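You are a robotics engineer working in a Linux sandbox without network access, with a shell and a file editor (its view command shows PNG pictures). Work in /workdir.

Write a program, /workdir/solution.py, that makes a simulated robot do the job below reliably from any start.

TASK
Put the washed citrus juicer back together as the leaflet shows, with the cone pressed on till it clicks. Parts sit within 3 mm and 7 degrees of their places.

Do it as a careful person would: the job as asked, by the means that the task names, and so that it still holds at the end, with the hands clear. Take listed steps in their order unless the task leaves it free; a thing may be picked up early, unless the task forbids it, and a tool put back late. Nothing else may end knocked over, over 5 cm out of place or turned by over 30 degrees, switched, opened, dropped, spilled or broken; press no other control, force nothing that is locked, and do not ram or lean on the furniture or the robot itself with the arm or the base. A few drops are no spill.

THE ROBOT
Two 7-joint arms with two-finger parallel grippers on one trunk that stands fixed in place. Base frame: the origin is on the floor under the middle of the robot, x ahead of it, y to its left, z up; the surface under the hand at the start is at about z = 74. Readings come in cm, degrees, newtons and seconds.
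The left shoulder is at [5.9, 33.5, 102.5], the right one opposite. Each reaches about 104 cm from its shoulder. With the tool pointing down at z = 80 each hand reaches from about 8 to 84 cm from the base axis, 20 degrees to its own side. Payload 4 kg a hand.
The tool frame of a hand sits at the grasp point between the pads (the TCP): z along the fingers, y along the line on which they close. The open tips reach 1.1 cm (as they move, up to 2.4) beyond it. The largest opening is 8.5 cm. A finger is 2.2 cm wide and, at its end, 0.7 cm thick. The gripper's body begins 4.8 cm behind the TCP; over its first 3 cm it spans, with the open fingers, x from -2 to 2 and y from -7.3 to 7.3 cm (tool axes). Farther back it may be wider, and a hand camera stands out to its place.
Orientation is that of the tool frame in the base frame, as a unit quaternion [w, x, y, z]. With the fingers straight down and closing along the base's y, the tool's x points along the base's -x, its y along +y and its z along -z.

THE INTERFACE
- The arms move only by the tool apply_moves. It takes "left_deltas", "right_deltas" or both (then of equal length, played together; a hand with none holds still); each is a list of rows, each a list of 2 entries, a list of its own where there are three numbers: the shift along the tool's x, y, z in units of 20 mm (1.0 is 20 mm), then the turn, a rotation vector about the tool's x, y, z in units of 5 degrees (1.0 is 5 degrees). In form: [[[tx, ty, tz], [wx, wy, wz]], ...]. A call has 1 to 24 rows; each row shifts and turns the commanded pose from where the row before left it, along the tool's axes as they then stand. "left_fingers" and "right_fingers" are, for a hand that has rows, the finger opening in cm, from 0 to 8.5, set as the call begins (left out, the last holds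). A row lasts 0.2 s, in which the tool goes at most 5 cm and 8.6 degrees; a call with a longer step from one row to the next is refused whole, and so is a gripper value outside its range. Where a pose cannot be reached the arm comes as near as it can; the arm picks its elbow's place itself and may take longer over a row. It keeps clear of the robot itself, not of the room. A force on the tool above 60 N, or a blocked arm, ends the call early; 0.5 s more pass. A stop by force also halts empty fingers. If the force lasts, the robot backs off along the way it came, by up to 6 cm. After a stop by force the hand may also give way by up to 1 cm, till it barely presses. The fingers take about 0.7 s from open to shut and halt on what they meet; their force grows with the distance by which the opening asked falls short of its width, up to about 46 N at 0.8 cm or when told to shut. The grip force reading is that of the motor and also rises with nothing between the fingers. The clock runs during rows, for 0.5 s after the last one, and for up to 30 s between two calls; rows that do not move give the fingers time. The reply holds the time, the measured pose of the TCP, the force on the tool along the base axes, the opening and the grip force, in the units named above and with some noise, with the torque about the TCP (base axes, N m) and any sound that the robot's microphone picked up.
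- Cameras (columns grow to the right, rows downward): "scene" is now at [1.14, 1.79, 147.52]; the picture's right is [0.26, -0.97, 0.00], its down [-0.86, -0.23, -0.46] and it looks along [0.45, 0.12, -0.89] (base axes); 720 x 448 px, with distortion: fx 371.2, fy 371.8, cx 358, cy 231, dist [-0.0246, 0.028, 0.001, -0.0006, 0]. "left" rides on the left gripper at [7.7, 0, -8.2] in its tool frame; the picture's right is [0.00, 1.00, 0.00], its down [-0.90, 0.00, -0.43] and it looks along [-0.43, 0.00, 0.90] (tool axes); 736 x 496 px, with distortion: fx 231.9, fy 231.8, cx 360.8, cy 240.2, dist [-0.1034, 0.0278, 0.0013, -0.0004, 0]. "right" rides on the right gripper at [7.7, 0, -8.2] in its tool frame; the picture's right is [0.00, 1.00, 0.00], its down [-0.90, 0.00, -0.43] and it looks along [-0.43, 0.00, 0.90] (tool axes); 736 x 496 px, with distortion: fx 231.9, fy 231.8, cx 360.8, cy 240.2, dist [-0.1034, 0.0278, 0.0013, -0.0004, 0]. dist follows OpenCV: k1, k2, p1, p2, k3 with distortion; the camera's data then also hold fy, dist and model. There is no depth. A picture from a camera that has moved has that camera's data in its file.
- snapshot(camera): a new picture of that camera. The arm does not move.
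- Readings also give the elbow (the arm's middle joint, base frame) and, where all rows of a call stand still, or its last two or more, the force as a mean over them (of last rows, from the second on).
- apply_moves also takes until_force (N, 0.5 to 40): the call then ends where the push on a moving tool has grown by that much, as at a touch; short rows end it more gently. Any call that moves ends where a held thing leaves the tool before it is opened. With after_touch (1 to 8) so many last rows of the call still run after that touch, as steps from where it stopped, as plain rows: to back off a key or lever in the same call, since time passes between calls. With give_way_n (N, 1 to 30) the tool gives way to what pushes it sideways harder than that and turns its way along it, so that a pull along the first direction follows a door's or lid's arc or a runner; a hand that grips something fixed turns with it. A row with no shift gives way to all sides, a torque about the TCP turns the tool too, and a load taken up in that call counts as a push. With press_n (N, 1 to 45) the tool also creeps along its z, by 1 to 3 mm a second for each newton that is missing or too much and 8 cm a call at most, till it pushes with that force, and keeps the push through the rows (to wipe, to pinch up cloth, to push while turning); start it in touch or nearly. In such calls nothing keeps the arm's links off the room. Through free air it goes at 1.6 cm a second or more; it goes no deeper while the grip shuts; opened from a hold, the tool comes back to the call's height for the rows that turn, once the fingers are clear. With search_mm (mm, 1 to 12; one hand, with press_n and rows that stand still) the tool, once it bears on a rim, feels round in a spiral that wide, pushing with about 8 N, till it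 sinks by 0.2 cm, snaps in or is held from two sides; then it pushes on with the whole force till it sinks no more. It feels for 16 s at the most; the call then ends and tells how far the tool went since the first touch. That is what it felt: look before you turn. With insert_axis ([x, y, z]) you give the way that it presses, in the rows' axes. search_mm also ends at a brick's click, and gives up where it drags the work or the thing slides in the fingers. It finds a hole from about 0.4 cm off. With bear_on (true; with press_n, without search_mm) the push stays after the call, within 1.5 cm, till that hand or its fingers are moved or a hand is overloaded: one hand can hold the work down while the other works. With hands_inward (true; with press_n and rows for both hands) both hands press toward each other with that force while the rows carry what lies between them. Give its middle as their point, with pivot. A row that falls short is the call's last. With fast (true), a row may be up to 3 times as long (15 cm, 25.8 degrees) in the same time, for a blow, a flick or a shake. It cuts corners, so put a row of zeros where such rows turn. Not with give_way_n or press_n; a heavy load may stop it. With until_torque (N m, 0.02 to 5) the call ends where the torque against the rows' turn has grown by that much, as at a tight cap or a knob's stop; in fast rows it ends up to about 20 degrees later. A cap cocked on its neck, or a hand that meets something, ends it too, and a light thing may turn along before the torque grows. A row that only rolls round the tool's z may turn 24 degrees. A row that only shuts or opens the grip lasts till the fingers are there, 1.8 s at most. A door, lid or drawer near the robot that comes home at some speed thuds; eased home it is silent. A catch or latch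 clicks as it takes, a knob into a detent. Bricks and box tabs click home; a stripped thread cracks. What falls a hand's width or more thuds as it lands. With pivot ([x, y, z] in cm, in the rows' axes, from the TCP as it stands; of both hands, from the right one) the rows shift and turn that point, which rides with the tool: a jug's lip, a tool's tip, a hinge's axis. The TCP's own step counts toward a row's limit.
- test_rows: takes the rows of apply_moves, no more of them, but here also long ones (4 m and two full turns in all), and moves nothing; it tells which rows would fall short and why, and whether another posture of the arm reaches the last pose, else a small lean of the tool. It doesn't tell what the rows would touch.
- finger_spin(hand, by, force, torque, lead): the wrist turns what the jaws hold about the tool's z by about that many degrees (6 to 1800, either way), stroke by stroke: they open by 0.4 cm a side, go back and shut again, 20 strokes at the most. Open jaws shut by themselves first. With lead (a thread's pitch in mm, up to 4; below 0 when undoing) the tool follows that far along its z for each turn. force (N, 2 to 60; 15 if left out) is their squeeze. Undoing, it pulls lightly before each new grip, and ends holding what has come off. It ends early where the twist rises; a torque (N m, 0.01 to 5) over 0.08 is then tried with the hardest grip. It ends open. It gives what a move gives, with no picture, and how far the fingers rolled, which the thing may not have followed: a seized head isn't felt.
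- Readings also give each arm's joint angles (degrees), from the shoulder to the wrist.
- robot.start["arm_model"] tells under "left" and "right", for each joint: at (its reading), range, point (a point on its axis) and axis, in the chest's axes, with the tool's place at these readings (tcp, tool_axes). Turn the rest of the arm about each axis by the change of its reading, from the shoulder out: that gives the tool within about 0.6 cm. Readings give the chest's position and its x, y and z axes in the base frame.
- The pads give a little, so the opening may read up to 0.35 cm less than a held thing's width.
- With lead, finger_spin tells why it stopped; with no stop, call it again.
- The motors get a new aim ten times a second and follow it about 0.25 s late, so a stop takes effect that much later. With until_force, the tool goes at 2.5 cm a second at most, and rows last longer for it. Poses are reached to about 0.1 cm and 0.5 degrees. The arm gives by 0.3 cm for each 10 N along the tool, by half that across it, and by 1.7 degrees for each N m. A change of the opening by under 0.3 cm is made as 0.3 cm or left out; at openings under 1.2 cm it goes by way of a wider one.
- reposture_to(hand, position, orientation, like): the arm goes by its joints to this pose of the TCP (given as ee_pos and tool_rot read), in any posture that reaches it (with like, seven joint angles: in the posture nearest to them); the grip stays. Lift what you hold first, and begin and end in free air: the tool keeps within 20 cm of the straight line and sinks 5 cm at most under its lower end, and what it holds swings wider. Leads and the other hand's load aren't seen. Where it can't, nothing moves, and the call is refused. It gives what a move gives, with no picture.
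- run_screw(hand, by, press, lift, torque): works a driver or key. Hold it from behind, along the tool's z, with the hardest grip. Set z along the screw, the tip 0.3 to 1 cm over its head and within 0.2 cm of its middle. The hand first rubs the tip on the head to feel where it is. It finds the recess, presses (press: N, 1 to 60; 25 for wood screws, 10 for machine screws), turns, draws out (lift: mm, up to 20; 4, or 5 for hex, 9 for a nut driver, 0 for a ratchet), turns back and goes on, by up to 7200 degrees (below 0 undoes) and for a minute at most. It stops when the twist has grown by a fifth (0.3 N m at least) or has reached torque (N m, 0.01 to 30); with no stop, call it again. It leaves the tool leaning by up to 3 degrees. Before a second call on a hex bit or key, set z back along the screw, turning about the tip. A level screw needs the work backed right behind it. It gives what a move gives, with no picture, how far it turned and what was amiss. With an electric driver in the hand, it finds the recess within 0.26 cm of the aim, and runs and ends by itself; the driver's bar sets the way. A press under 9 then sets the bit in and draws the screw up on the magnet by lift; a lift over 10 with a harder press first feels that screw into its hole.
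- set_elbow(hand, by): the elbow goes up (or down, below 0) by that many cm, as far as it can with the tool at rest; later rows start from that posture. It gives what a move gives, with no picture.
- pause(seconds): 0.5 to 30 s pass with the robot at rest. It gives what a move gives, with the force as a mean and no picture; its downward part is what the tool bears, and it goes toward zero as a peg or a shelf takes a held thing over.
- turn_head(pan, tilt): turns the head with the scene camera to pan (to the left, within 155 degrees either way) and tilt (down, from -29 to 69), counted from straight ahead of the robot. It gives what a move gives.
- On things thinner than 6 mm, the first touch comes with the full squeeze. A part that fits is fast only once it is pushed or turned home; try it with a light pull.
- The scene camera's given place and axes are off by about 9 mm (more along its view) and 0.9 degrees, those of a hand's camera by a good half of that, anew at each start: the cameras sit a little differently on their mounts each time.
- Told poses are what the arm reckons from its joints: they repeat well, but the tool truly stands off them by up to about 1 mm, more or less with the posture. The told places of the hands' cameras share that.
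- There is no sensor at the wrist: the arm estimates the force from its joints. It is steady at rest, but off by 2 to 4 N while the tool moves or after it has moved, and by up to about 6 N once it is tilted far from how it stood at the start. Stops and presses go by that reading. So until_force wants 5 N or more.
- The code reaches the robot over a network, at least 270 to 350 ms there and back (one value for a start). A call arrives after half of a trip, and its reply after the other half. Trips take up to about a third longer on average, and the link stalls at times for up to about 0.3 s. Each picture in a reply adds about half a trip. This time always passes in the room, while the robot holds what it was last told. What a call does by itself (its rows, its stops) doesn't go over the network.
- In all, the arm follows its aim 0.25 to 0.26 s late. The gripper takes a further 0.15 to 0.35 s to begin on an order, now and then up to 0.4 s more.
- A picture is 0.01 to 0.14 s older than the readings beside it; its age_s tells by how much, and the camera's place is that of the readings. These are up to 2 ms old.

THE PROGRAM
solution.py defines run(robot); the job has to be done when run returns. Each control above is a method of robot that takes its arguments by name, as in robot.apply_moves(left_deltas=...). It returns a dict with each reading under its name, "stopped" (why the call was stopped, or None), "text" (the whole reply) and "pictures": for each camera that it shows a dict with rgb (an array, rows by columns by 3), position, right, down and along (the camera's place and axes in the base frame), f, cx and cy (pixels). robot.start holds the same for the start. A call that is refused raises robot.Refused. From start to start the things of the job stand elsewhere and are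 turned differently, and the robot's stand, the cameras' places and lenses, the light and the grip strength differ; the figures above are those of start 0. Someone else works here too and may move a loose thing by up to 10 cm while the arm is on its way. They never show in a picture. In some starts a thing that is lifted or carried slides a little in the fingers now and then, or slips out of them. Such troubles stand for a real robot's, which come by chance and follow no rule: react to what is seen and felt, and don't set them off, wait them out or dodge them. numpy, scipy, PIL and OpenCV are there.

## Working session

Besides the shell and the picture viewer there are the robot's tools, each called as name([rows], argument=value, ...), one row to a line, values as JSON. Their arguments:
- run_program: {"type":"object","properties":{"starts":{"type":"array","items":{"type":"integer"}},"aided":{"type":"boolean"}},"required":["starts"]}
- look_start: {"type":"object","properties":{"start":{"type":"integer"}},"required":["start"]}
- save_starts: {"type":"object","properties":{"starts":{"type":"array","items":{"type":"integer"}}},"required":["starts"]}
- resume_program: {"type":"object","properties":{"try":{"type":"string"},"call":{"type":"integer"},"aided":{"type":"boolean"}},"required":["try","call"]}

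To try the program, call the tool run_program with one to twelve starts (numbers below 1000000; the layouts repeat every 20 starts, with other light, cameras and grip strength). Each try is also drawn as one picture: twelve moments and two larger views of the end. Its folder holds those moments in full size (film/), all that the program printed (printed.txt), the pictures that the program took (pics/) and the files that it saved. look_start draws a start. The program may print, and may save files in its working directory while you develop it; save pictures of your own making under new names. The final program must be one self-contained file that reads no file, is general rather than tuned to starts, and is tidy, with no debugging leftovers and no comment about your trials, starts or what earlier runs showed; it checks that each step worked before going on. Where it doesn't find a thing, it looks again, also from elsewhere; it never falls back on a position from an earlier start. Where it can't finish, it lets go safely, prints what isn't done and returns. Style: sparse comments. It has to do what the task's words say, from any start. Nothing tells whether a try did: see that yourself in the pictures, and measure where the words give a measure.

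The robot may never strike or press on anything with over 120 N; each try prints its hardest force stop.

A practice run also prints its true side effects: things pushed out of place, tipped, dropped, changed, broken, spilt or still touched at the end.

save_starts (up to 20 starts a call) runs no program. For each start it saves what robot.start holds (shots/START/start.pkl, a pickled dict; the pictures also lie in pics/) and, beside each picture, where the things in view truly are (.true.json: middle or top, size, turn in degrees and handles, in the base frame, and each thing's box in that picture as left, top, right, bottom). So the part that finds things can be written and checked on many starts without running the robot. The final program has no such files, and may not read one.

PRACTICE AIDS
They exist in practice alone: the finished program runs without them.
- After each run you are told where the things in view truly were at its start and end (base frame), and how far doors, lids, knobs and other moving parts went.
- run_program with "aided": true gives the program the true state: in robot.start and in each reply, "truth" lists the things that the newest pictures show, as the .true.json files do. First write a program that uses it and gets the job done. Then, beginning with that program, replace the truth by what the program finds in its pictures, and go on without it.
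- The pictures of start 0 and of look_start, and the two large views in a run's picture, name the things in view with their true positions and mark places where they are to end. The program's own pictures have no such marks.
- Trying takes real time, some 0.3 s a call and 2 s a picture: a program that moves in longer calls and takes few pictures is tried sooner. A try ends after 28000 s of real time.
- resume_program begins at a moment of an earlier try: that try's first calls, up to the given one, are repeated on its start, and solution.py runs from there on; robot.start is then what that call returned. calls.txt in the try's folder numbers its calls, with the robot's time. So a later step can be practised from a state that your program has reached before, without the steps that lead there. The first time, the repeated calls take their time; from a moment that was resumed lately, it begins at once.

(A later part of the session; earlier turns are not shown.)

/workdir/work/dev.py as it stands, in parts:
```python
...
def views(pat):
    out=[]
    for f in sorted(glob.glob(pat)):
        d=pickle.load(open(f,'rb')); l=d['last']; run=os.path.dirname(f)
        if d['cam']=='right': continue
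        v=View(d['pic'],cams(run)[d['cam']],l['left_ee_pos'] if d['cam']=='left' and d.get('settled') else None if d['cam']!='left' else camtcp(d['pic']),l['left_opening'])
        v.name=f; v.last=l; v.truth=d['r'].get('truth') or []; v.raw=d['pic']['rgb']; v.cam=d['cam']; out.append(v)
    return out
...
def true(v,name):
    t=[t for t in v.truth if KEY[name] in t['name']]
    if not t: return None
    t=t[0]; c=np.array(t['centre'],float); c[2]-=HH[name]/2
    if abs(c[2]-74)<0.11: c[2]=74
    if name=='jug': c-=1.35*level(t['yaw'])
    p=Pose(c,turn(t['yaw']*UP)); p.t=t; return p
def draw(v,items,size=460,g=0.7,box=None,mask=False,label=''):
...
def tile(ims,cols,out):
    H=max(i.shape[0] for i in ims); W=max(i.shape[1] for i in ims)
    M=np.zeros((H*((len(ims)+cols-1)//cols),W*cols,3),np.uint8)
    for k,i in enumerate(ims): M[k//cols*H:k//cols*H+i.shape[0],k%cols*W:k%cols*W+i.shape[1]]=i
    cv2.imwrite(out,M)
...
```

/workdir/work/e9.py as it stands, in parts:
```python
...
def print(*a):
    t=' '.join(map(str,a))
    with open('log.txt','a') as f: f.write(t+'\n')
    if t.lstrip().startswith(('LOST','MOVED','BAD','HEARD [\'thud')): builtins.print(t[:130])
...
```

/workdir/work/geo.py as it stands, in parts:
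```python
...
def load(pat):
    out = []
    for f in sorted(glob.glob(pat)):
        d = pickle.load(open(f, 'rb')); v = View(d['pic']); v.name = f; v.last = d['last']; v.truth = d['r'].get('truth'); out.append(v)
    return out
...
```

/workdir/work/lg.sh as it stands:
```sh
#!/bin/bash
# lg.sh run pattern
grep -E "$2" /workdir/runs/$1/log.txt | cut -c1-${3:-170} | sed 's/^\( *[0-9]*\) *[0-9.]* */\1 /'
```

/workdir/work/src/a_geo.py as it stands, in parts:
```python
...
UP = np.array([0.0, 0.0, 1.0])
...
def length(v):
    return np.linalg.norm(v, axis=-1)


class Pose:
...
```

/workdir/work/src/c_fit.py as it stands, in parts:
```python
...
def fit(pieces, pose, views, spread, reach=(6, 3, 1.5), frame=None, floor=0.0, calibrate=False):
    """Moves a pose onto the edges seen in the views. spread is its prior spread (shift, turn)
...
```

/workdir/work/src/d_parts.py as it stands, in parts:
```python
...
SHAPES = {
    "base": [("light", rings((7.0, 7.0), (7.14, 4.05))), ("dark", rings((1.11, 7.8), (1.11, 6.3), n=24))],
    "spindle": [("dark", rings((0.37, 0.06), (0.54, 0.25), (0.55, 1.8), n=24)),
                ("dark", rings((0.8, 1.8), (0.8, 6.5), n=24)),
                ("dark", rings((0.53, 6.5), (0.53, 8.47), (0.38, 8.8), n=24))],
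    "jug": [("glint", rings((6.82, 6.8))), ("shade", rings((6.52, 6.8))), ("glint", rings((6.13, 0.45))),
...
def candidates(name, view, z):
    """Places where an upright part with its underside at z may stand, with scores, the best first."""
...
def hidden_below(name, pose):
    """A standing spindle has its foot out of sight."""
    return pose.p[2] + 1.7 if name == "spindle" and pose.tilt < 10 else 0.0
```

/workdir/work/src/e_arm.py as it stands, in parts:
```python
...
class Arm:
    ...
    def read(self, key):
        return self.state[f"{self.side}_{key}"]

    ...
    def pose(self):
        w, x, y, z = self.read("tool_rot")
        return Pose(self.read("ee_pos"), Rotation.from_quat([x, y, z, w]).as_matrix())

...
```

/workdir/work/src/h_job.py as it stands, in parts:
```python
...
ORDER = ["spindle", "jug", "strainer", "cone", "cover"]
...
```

```bash
cd /workdir; for s in 19 20 22 23 24 25 27 28 29 30; do echo == $s; awk '/check spindle|CHECK spindle/{exit} /sink|FEEL|twist|stack base|held spi/{print}' runs/017_start$s/log.txt | sed -E 's/^ *[0-9]+ +[0-9.]+ +//; s/stopped in //; s/\(left hand\): the torq.*/T/; s/ prior.*//' | cut -c1-80 | tr '\n' '|'; echo; done; work/lg.sh 017_start25 "." 120 | sed -n '1,200p' | grep -n -B12 -A8 "SEARCH"
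```

```text
== 19
held spindle 0.88 e[0.02 0.07 0.04]t0.3/0 0.66 e[-0.05 0.08 -0.16]t1.0/0|stack base 0.91 e[-0.05 0.08 -0.05]t0.0/0 shift [-0.02 0.06 -0.05]|sink True 1.41 [0.14 -0.08] [-1.70 -2.00 1.40]|twist -66.00 1.40 141.06 row 4 T|twist 5.00 1.40 146.26 None|held spindle 0.58 e[0.12 -0.03 0.11]t0.5/0 0.72 e[0.25 -0.13 0.12]t2.9/0|FEEL 1.42 |twist 66.00 0.45 184.26 row 15 T|twist -5.00 0.13 179.31 None|
== 20
held spindle 0.64 e[-0.05 -0.02 -0.05]t0.6/0 0.78 e[-0.28 -0.07 -0.07]t4.1/0|stack base 0.89 e[0.10 0.06 0.01]t0.0/0 shift [0.05 -0.01 0.01]|sink True 1.20 [-0.01 -0.04] [0.10 -0.10 2.90]|twist -66.00 0.53 177.54 row 6 T|twist 5.00 0.06 182.23 None|
== 22
held spindle 0.75 e[0.12 -0.06 -0.07]t0.2/0 0.73 e[0.09 -0.06 -0.08]t0.6/0|stack base 0.91 e[0.14 -0.02 0.00]t0.0/0 shift [0.11 0.01 0.00]|sink True 1.24 [-0.07 -0.04] [1.40 -1.40 -0.30]|twist -66.00 1.22 162.70 row 4 T|twist 5.00 1.24 167.51 None|held spindle 0.56 e[0.04 -0.09 -0.07]t0.5/1 0.69 e[0.09 -0.11 -0.07]t2.3/1|FEEL 1.24 |twist -66.00 0.64 151.96 row 7 T|twist 5.00 0.52 155.80 None|held spindle 0.68 e[0.13 -0.16 -0.05]t2.1/0 0.62 e[0.10 -0.14 -0.06]t3.0/0|held spindle 0.78 e[-0.08 -0.01 -0.07]t0.4/2 0.77 e[-0.12 0.01 -0.08]t1.0/2|stack base 0.92 e[0.03 -0.02 0.02]t0.0/0 shift [-0.22 -0.00 0.02]|sink True 1.17 [0.00 -0.10] [1.30 -0.60 -1.80]|twist 66.00 1.20 164.88 row 3 T|twist -5.00 1.18 159.79 None|held spindle 0.69 e[0.02 -0.05 -0.02]t0.6/2 0.74 e[-0.01 -0.04 -0.03]t1.6/2|FEEL 1.21 |twist -66.00 -0.05 144.53 row 9 T|twist 5.00 -0.05 149.63 None|
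== 23
held spindle 0.84 e[-0.01 0.05 -0.01]t1.0/0 0.89 e[-0.08 -0.12 -0.11]t3.0/0|stack base 0.95 e[0.10 0.08 -0.01]t0.0/0 shift [0.06 0.03 -0.01]|sink True 1.38 [-0.03 -0.04] [-0.80 -0.60 2.00]|twist -66.00 0.06 201.18 row 16 T|twist 5.00 0.06 205.64 None|
== 24
held spindle 0.69 e[-0.04 -0.03 -0.06]t0.6/0 0.73 e[-0.15 -0.01 -0.08]t2.2/0|stack base 0.69 e[0.09 -0.07 0.02]t0.0/0 shift [0.09 -0.02 0.02]|sink True 1.24 [-0.09 0.04] [-2.90 -1.00 1.20]|twist -66.00 -0.01 113.98 row 22 T|twist 5.00 -0.04 118.79 None|
== 25
held spindle 0.89 e[-0.06 -0.02 0.12]t0.5/0 0.90 e[-0.06 -0.04 0.10]t0.8/0|stack base 0.97 e[0.01 -0.01 -0.00]t0.0/0 shift [-0.03 -0.02 -0.00]|sink True 1.54 [0.09 -0.03] [-0.60 1.50 -0.30]|twist -66.00 0.07 230.67 row 12 T|twist 5.00 0.07 235.79 None|
== 27
held spindle 0.74 e[0.11 -0.07 0.07]t0.3/0 0.66 e[0.01 0.02 -0.27]t1.3/0|stack base 0.91 e[-0.01 -0.00 0.00]t0.0/0 shift [0.04 -0.02 0.00]|sink True 1.31 [0.03 -0.03] [0.40 0.40 0.20]|twist 66.00 0.04 158.94 row 9 T|twist -5.00 0.04 153.77 None|
== 28
held spindle 0.72 e[0.26 0.08 0.08]t0.1/0 0.71 e[0.27 0.07 0.01]t1.0/0|stack base 0.88 e[0.14 0.03 -0.01]t0.0/0 shift [0.06 -0.02 -0.01]|sink True 0.07 [0.11 0.07] [-0.80 0.40 0.70]|twist -66.00 0.07 198.13 row 3 T|twist 5.00 0.07 202.80 None|
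== 29
held spindle 0.67 e[0.13 -0.04 0.13]t0.1/0 0.60 e[0.11 -0.04 0.02]t0.8/0|stack base 0.89 e[0.07 0.00 -0.00]t0.0/0 shift [0.06 -0.03 -0.00]|sink True 0.11 [0.05 0.03] [1.40 -0.20 1.00]|twist -66.00 0.11 173.90 row 4 T|twist 5.00 0.11 178.73 None|
== 30
held spindle 0.76 e[0.11 -0.04 0.02]t0.8/0 0.82 e[0.09 -0.06 0.00]t1.9/0|stack base 0.90 e[0.07 0.01 -0.02]t0.0/0 shift [0.05 0.01 -0.02]|sink True 0.05 [0.02 -0.03] [2.10 -1.00 0.50]|twist -66.00 0.04 226.49 row 3 T|twist 5.00 0.04 231.54 None|
1-  1 survey base 0.92 e[0.19 1.21 0.00]t0.0/0
2-  1 survey spindle 0.82 e[-0.67 0.77 0.00]t0.0/0
3-  1 survey jug 0.90 e[0.31 1.13 0.00]t0.0/0
4-  1 survey strainer 1.03 e[-0.24 1.22 0.00]t0.0/0
5-  1 survey cone 0.88 e[-0.06 1.22 0.00]t0.0/0
6-  1 survey cover 0.57 e[0.61 1.31 0.05]t0.0/0
7-  2 spot base 0.79 e[-0.54 0.20 0.00]t0.0/0
8-  4 spot base 0.71 e[-0.53 0.28 0.00]t0.0/0
9:  5 SEARCH base
10-  7 spot base 0.79 e[-0.56 0.19 0.00]t0.0/0
11-  9 spot base 0.81 e[-0.50 0.28 0.00]t0.0/0
12- 14 spot base 0.86 e[-0.57 0.24 0.00]t0.0/0
13- 16 spot base 0.73 e[-0.52 0.25 0.00]t0.0/0
14- 19 spot base 0.80 e[-0.56 0.26 0.00]t0.0/0
15- 21 spot base 0.67 e[-0.53 0.27 0.00]t0.0/0
16- 24 spot base 0.77 e[-0.55 0.29 0.00]t0.0/0
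17- 26 spot base 0.75 e[-0.52 0.25 0.00]t0.0/0
```

```bash
cd /workdir; work/lg.sh 017_start25 "spot base|calibrated|SEARCH|MOVED" 120 | tail -9; cat > work/t24.py <<'E'
exec(open('/workdir/work/dev.py').read())
V=views('runs/017_start25/snap_0[23]_*')
V[0].camera.mount[:]=0
ims=[]
for v in V:
    T=true(v,'base'); print(candidates('base',v,74.0), T.p)
    for s,pl in candidates('base',v,74.0):
        pixels=v.focal[0]/length(pl-v.pose().p)
        p,sh=fit(SHAPES['base'],Pose(pl),[v],[1,1,.8,.8,.8,0],reach=(pixels,.5*pixels,2.5,1.5)); print(p.p,sh)
    ims.append(draw(v,[(SHAPES['base'],T)],size=520,g=1))
tile(ims,2,'work/o.png')
E
python work/t24.py
```

```text
 19 spot base 0.80 e[-0.56 0.26 0.00]t0.0/0
 21 spot base 0.67 e[-0.53 0.27 0.00]t0.0/0
 24 spot base 0.77 e[-0.55 0.29 0.00]t0.0/0
 26 spot base 0.75 e[-0.52 0.25 0.00]t0.0/0
 29 spot base 0.66 e[-0.52 0.29 0.00]t0.0/0
 30 spot base 0.55 e[-0.25 -0.57 0.00]t0.0/0
 31 spot base 0.88 e[0.64 -0.30 0.00]t0.0/0
 32 spot base 0.86 e[0.42 0.54 0.00]t0.0/0
 32 calibrated [-0.38 0.14 0.92 -0.05 0.01 0.23] [0.91 0.98 0.98 0.97] e[0.03 0.00 0.00]t0.0/0
[(np.float64(0.9216924481221745), array([71.75, 21.25, 74.  ])), (np.float64(0.9203102777800373), array([78.5 , 23.75, 74.  ])), (np.float64(0.9138054349862645), array([67.75, 19.75, 74.  ])), (np.float64(0.8162226736100863), array([43.5 ,  8.25, 74.  ]))] [44.6  8.4 74. ]
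[69.69 20.64 74.98] [np.float64(0.2553571428571429)]
[78.16 22.9  74.5 ] [np.float64(0.2057692307692308)]
[67.17 20.22 73.99] [np.float64(0.13571428571428573)]
[44.06  8.6  74.78] [np.float64(0.9656097560975614)]
[(np.float64(0.9935231219835278), array([68.75, 18.75, 74.  ])), (np.float64(0.7775133803630123), array([66.5, 11. , 74. ])), (np.float64(0.5717274133063466), array([60.  , 22.75, 74.  ])), (np.float64(0.5691486739425986), array([69.25, 26.75, 74.  ]))] [44.6  8.4 74. ]
[67.67 18.52 74.44] [np.float64(0.16785128485511203)]
[66.89 10.78 73.43] [np.float64(0.23051815585475316)]
[60.57 22.62 73.55] [np.float64(0.14423076923076925)]
[69.74 26.71 73.82] [np.float64(0.12202797202797204)]
```

View /workdir/work/o.png

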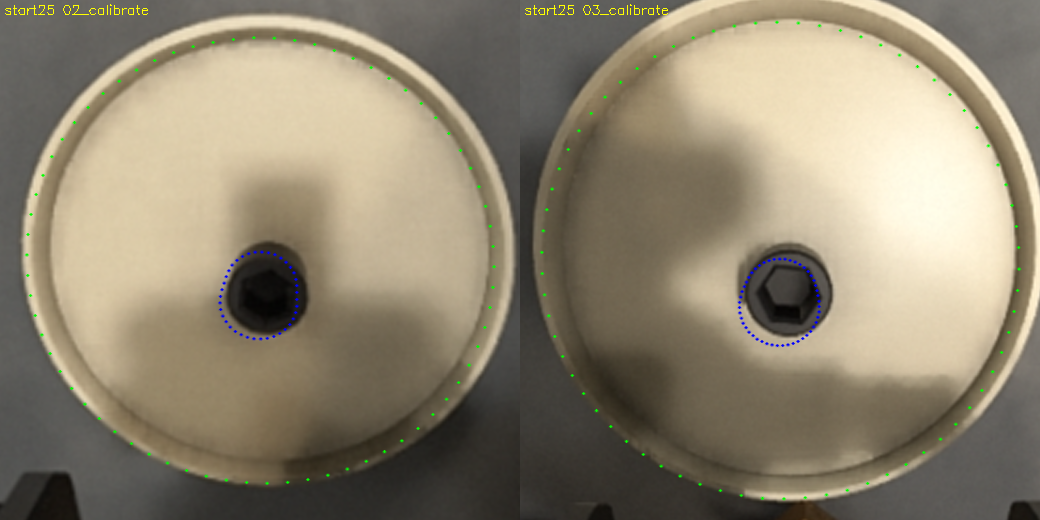

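```bash
cd /workdir; cat > work/t24.py <<'E'
exec(open('/workdir/work/dev.py').read())
np.random.seed(0)
V=views('runs/01[3-7]_*/snap_*_calibrate.pkl')
out={}
for v in V:
    T=true(v,'base')
    if T is None: continue
    v.camera.mount[:]=0
    for k in range(2):
        pl=T.p+np.r_[np.random.randn(2)*0.7,0]
        pixels=v.focal[0]/length(pl-v.pose().p)
        def one(dz=0,pieces=SHAPES['base'],start=None,sp=[1,1,.8,.8,.8,0],reach=(pixels,.5*pixels,2.5,1.5)):
            p,sh=fit(pieces,start or Pose(pl+dz*UP),[v],sp,reach=reach); return sh[0],p
        a=one(); b=max([a,one(.8),one(-.8)],key=lambda r:r[0])
        c=one(start=one(sp=[1.5,1.5,.8,0,0,0],reach=(2*pixels,pixels))[1])
        d=one(start=one(pieces=SHAPES['base'][1:],sp=[1.5,1.5,0,0,0,0],reach=(2*pixels,pixels,.4*pixels))[1])
        for tag,r in zip('abcd',(a,b,c,d)): out.setdefault(tag,[]).append(r[0])
for k,s in out.items(): s=np.array(s); print(k,len(s),np.percentile(s,[0,1,5,25,50]),(s<.5).sum())
E
time python work/t24.py
```

```text
a 322 [0.   0.01 0.21 0.33 0.89] 152
b 322 [0.   0.03 0.25 0.4  0.95] 103
c 322 [0.   0.03 0.84 0.94 0.96] 15
d 322 [0.   0.05 0.37 0.94 0.96] 21
real	0m49.613s
user	0m48.043s
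sys	0m1.552s
```

```bash
cd /workdir; cat > work/t24.py <<'E'
exec(open('/workdir/work/dev.py').read())
np.random.seed(0)
out={}
for tagv,V in (('cal',views('runs/01[4-7]_*/snap_*_calibrate.pkl')),('top',views('runs/01[4-7]_*/snap_*_reach_for.pkl'))):
  for v in V:
    if tagv=='cal': v.camera.mount[:]=0
    else: v.camera.mount[:]=np.load(os.path.dirname(v.name)+'/mount.npy')
    sl=.8 if tagv=='cal' else .15
    if tagv=='top' and v.hand.p[2]<94.5: continue
    for name in (['base'] if tagv=='cal' else ORDER):
        T=true(v,name)
        if T is None or length((T.p-v.hand.p)[:2])>(9 if tagv=='cal' else 14) or T.p[2]>75 or T.t['tilt']>2: continue
        pl=T.p+np.r_[np.random.randn(2)*0.7,0]; st=Pose(pl,T.R if name=='jug' else None)
        pixels=v.focal[0]/length(pl-v.pose().p); j=5*(name=='jug')
        def one(start=st,sp=[1,1,sl,sl,sl,j],reach=(pixels,.5*pixels,2.5,1.5)):
            p,sh=fit(SHAPES[name],start,[v],sp,reach=reach,floor=hidden_below(name,st)); return sh[0]*(length((p.p-T.p)[:2])<1.2),p
        a=one(); b=one(sp=[1.5,1.5,sl,sl,sl,j],reach=(2*pixels,pixels,.5*pixels,2.5,1.5))
        c=one(start=one(sp=[1.5,1.5,sl,0,0,j],reach=(2*pixels,pixels))[1])
        for tag,r in zip('abc',(a,b,c)): out.setdefault((tagv,name,tag),[]).append(r[0])
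for k,s in out.items(): s=np.array(s); print(k,len(s),np.percentile(s,[0,5,25,50]),(s<.5).sum())
E
time python work/t24.py
```

```text
Still running in the background as job /tmp/bash_jobs.1000/5e132e6dc2a4 (pid 5138).
```

```bash
sleep 30; cat /tmp/bash_jobs.1000/5e132e6dc2a4/stdout /tmp/bash_jobs.1000/5e132e6dc2a4/stderr; free -m; ps aux --sort=-%mem | head -3 | cut -c1-150
```

```text
               total        used        free      shared  buff/cache   available
Mem:            3984        3903          81          13          46          81
Swap:              0           0           0
USER       PID %CPU %MEM    VSZ   RSS TTY      STAT START   TIME COMMAND
```

```bash
cd /workdir; kill -- -$(cat /tmp/bash_jobs.1000/5e132e6dc2a4/pid); sleep 2; cat >> work/dev.py <<'E'
def iviews(pat):
    for f in sorted(glob.glob(pat)): yield from views(f)
E
sed -i "s/views('runs/iviews('runs/g" work/t24.py; time timeout 500 python work/t24.py
```

```text
('cal', 'base', 'a') 130 [0.19 0.25 0.34 0.86] 63
('cal', 'base', 'b') 130 [0.26 0.35 0.94 0.96] 10
('cal', 'base', 'c') 130 [0.32 0.35 0.94 0.96] 9
('top', 'spindle', 'a') 26 [0.   0.   0.82 0.94] 3
('top', 'spindle', 'b') 26 [0.   0.52 0.88 0.95] 2
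('top', 'spindle', 'c') 26 [0.   0.37 0.71 0.91] 4
('top', 'cone', 'a') 38 [0.   0.27 0.85 0.89] 3
('top', 'cone', 'b') 38 [0.77 0.81 0.86 0.89] 0
('top', 'cone', 'c') 38 [0.77 0.81 0.87 0.9 ] 0
('top', 'jug', 'a') 25 [0.   0.03 0.8  0.87] 3
('top', 'jug', 'b') 25 [0.79 0.8  0.83 0.87] 0
('top', 'jug', 'c') 25 [0.79 0.8  0.83 0.87] 0
('top', 'strainer', 'a') 31 [0.94 0.94 0.98 0.99] 0
('top', 'strainer', 'b') 31 [0.94 0.94 0.98 0.99] 0
('top', 'strainer', 'c') 31 [0.94 0.94 0.98 0.99] 0
('top', 'cover', 'a') 25 [0.   0.   0.28 0.42] 15
('top', 'cover', 'b') 25 [0.   0.07 0.41 0.45] 15
('top', 'cover', 'c') 25 [0.   0.05 0.36 0.44] 17
real	0m42.113s
user	0m40.390s
sys	0m0.695s
```

```bash
cd /workdir; for r in runs/01[2-7]_*; do awk -v r=${r#runs/} '/ shut /{t=$2; w=$4} /DROPPED/{print r, "dt", $2-t, $0} / held /{ if ($0 ~ /prior/) {s=$0; sub(/.*prior e/,"",s); split(s,a,/[][ ]/); if (a[4]>0.35||a[4]<-0.35) print r, "   slide", $4, s}}' $r/log.txt; done | cut -c1-130
```

```text
012_start0 dt 1.8  13  91.9 DROPPED jug [39.14 -16.55 87.84] 
012_start0 dt 1.9  35 259.7 DROPPED cover [54.58 -0.28 91.21] snap
013_start1 dt 1.9  15 144.4 DROPPED jug [30.67 -13.66 89.12] 
013_start1 dt 4.5  23 212.8 DROPPED strainer [46.02 26.08 95.07] thud
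013_start1 dt 1.8  26 235.7 DROPPED strainer [41.79 34.60 87.49] thud
013_start6 dt 1.6  13 114.9 DROPPED jug [28.55 -16.56 86.99] 
013_start6    slide jug [0.08 -0.09 0.37]t0.1/2
014_start12 dt 2.3  28 256.1 DROPPED cover [56.86 -9.75 98.86] snap
014_start18 dt 1.8  20 155.1 DROPPED strainer [50.81 33.56 88.41] 
014_start19    slide spindle [-0.08 -0.08 1.58]t0.2/1
014_start19 dt 71.5  12 134.6 DROPPED spindle [53.43 9.40 89.96] 
014_start4 dt 1.8  20 151.1 DROPPED strainer [45.06 27.47 87.09] 
014_start4    slide cone [-0.51 0.17 -0.42]t0.3/1
017_start22 dt 1.8  22 196.0 DROPPED strainer [55.49 33.90 85.27] 
017_start24 dt 1.6  20 161.3 DROPPED strainer [47.82 26.24 86.32] 
017_start26    slide strainer [0.05 0.05 0.48]t0.3/2
```

```bash
cd /workdir; for r in runs/01[4-7]_*; do grep -h "press" $r/log.txt | tail -1 | sed -E 's/.*press//' | awk '{gsub(/[][]/,""); printf "z%s F%s %s; ", $3,$6,$7}'; done; echo; grep -h "heard" runs/01[2-7]*/log.txt | awk '{print $4,$5,$6}' | sort | uniq -c; python - <<'E'
import pickle,glob
d=pickle.load(open(sorted(glob.glob('/workdir/runs/014_start19/snap*'))[-1],'rb'))
print([t for t in d['r']['truth'] if 'drive' in t['name']])
E
```

```text
z-0.14 F25.10 snap; z-0.20 F20.60 snap; z-0.16 F22.50 snap; z-0.16 F33.90 snap; z-0.11 F25.80 snap; z-0.13 F23.70 snap; z-0.14 F21.90 snap; z-0.15 F30.00 snap; z-0.07 F19.50 snap; z-0.18 F19.80 snap; z-0.15 F22.40 snap; z-0.15 F24.80 snap; z-0.14 F25.20 snap; z-0.15 F37.30 snap; z-0.16 F29.70 snap; z-0.13 F31.20 snap; z-0.18 F28.80 snap; z-0.13 F31.60 snap; z-0.14 F24.00 snap; z-0.16 F21.20 snap; z-0.13 F21.80 snap; z-0.14 F31.00 snap; z-0.18 F28.40 snap; z-0.11 F20.00 snap; 
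     31 snap  
      1 thud  
[{'name': 'drive spindle', 'centre': [58.0, 10.6, 81.2], 'size': [1.7, 1.7, 8.8], 'yaw': 101.0, 'tilt': 85, 'foot_top_z': [79.9, 82.6]}]
```

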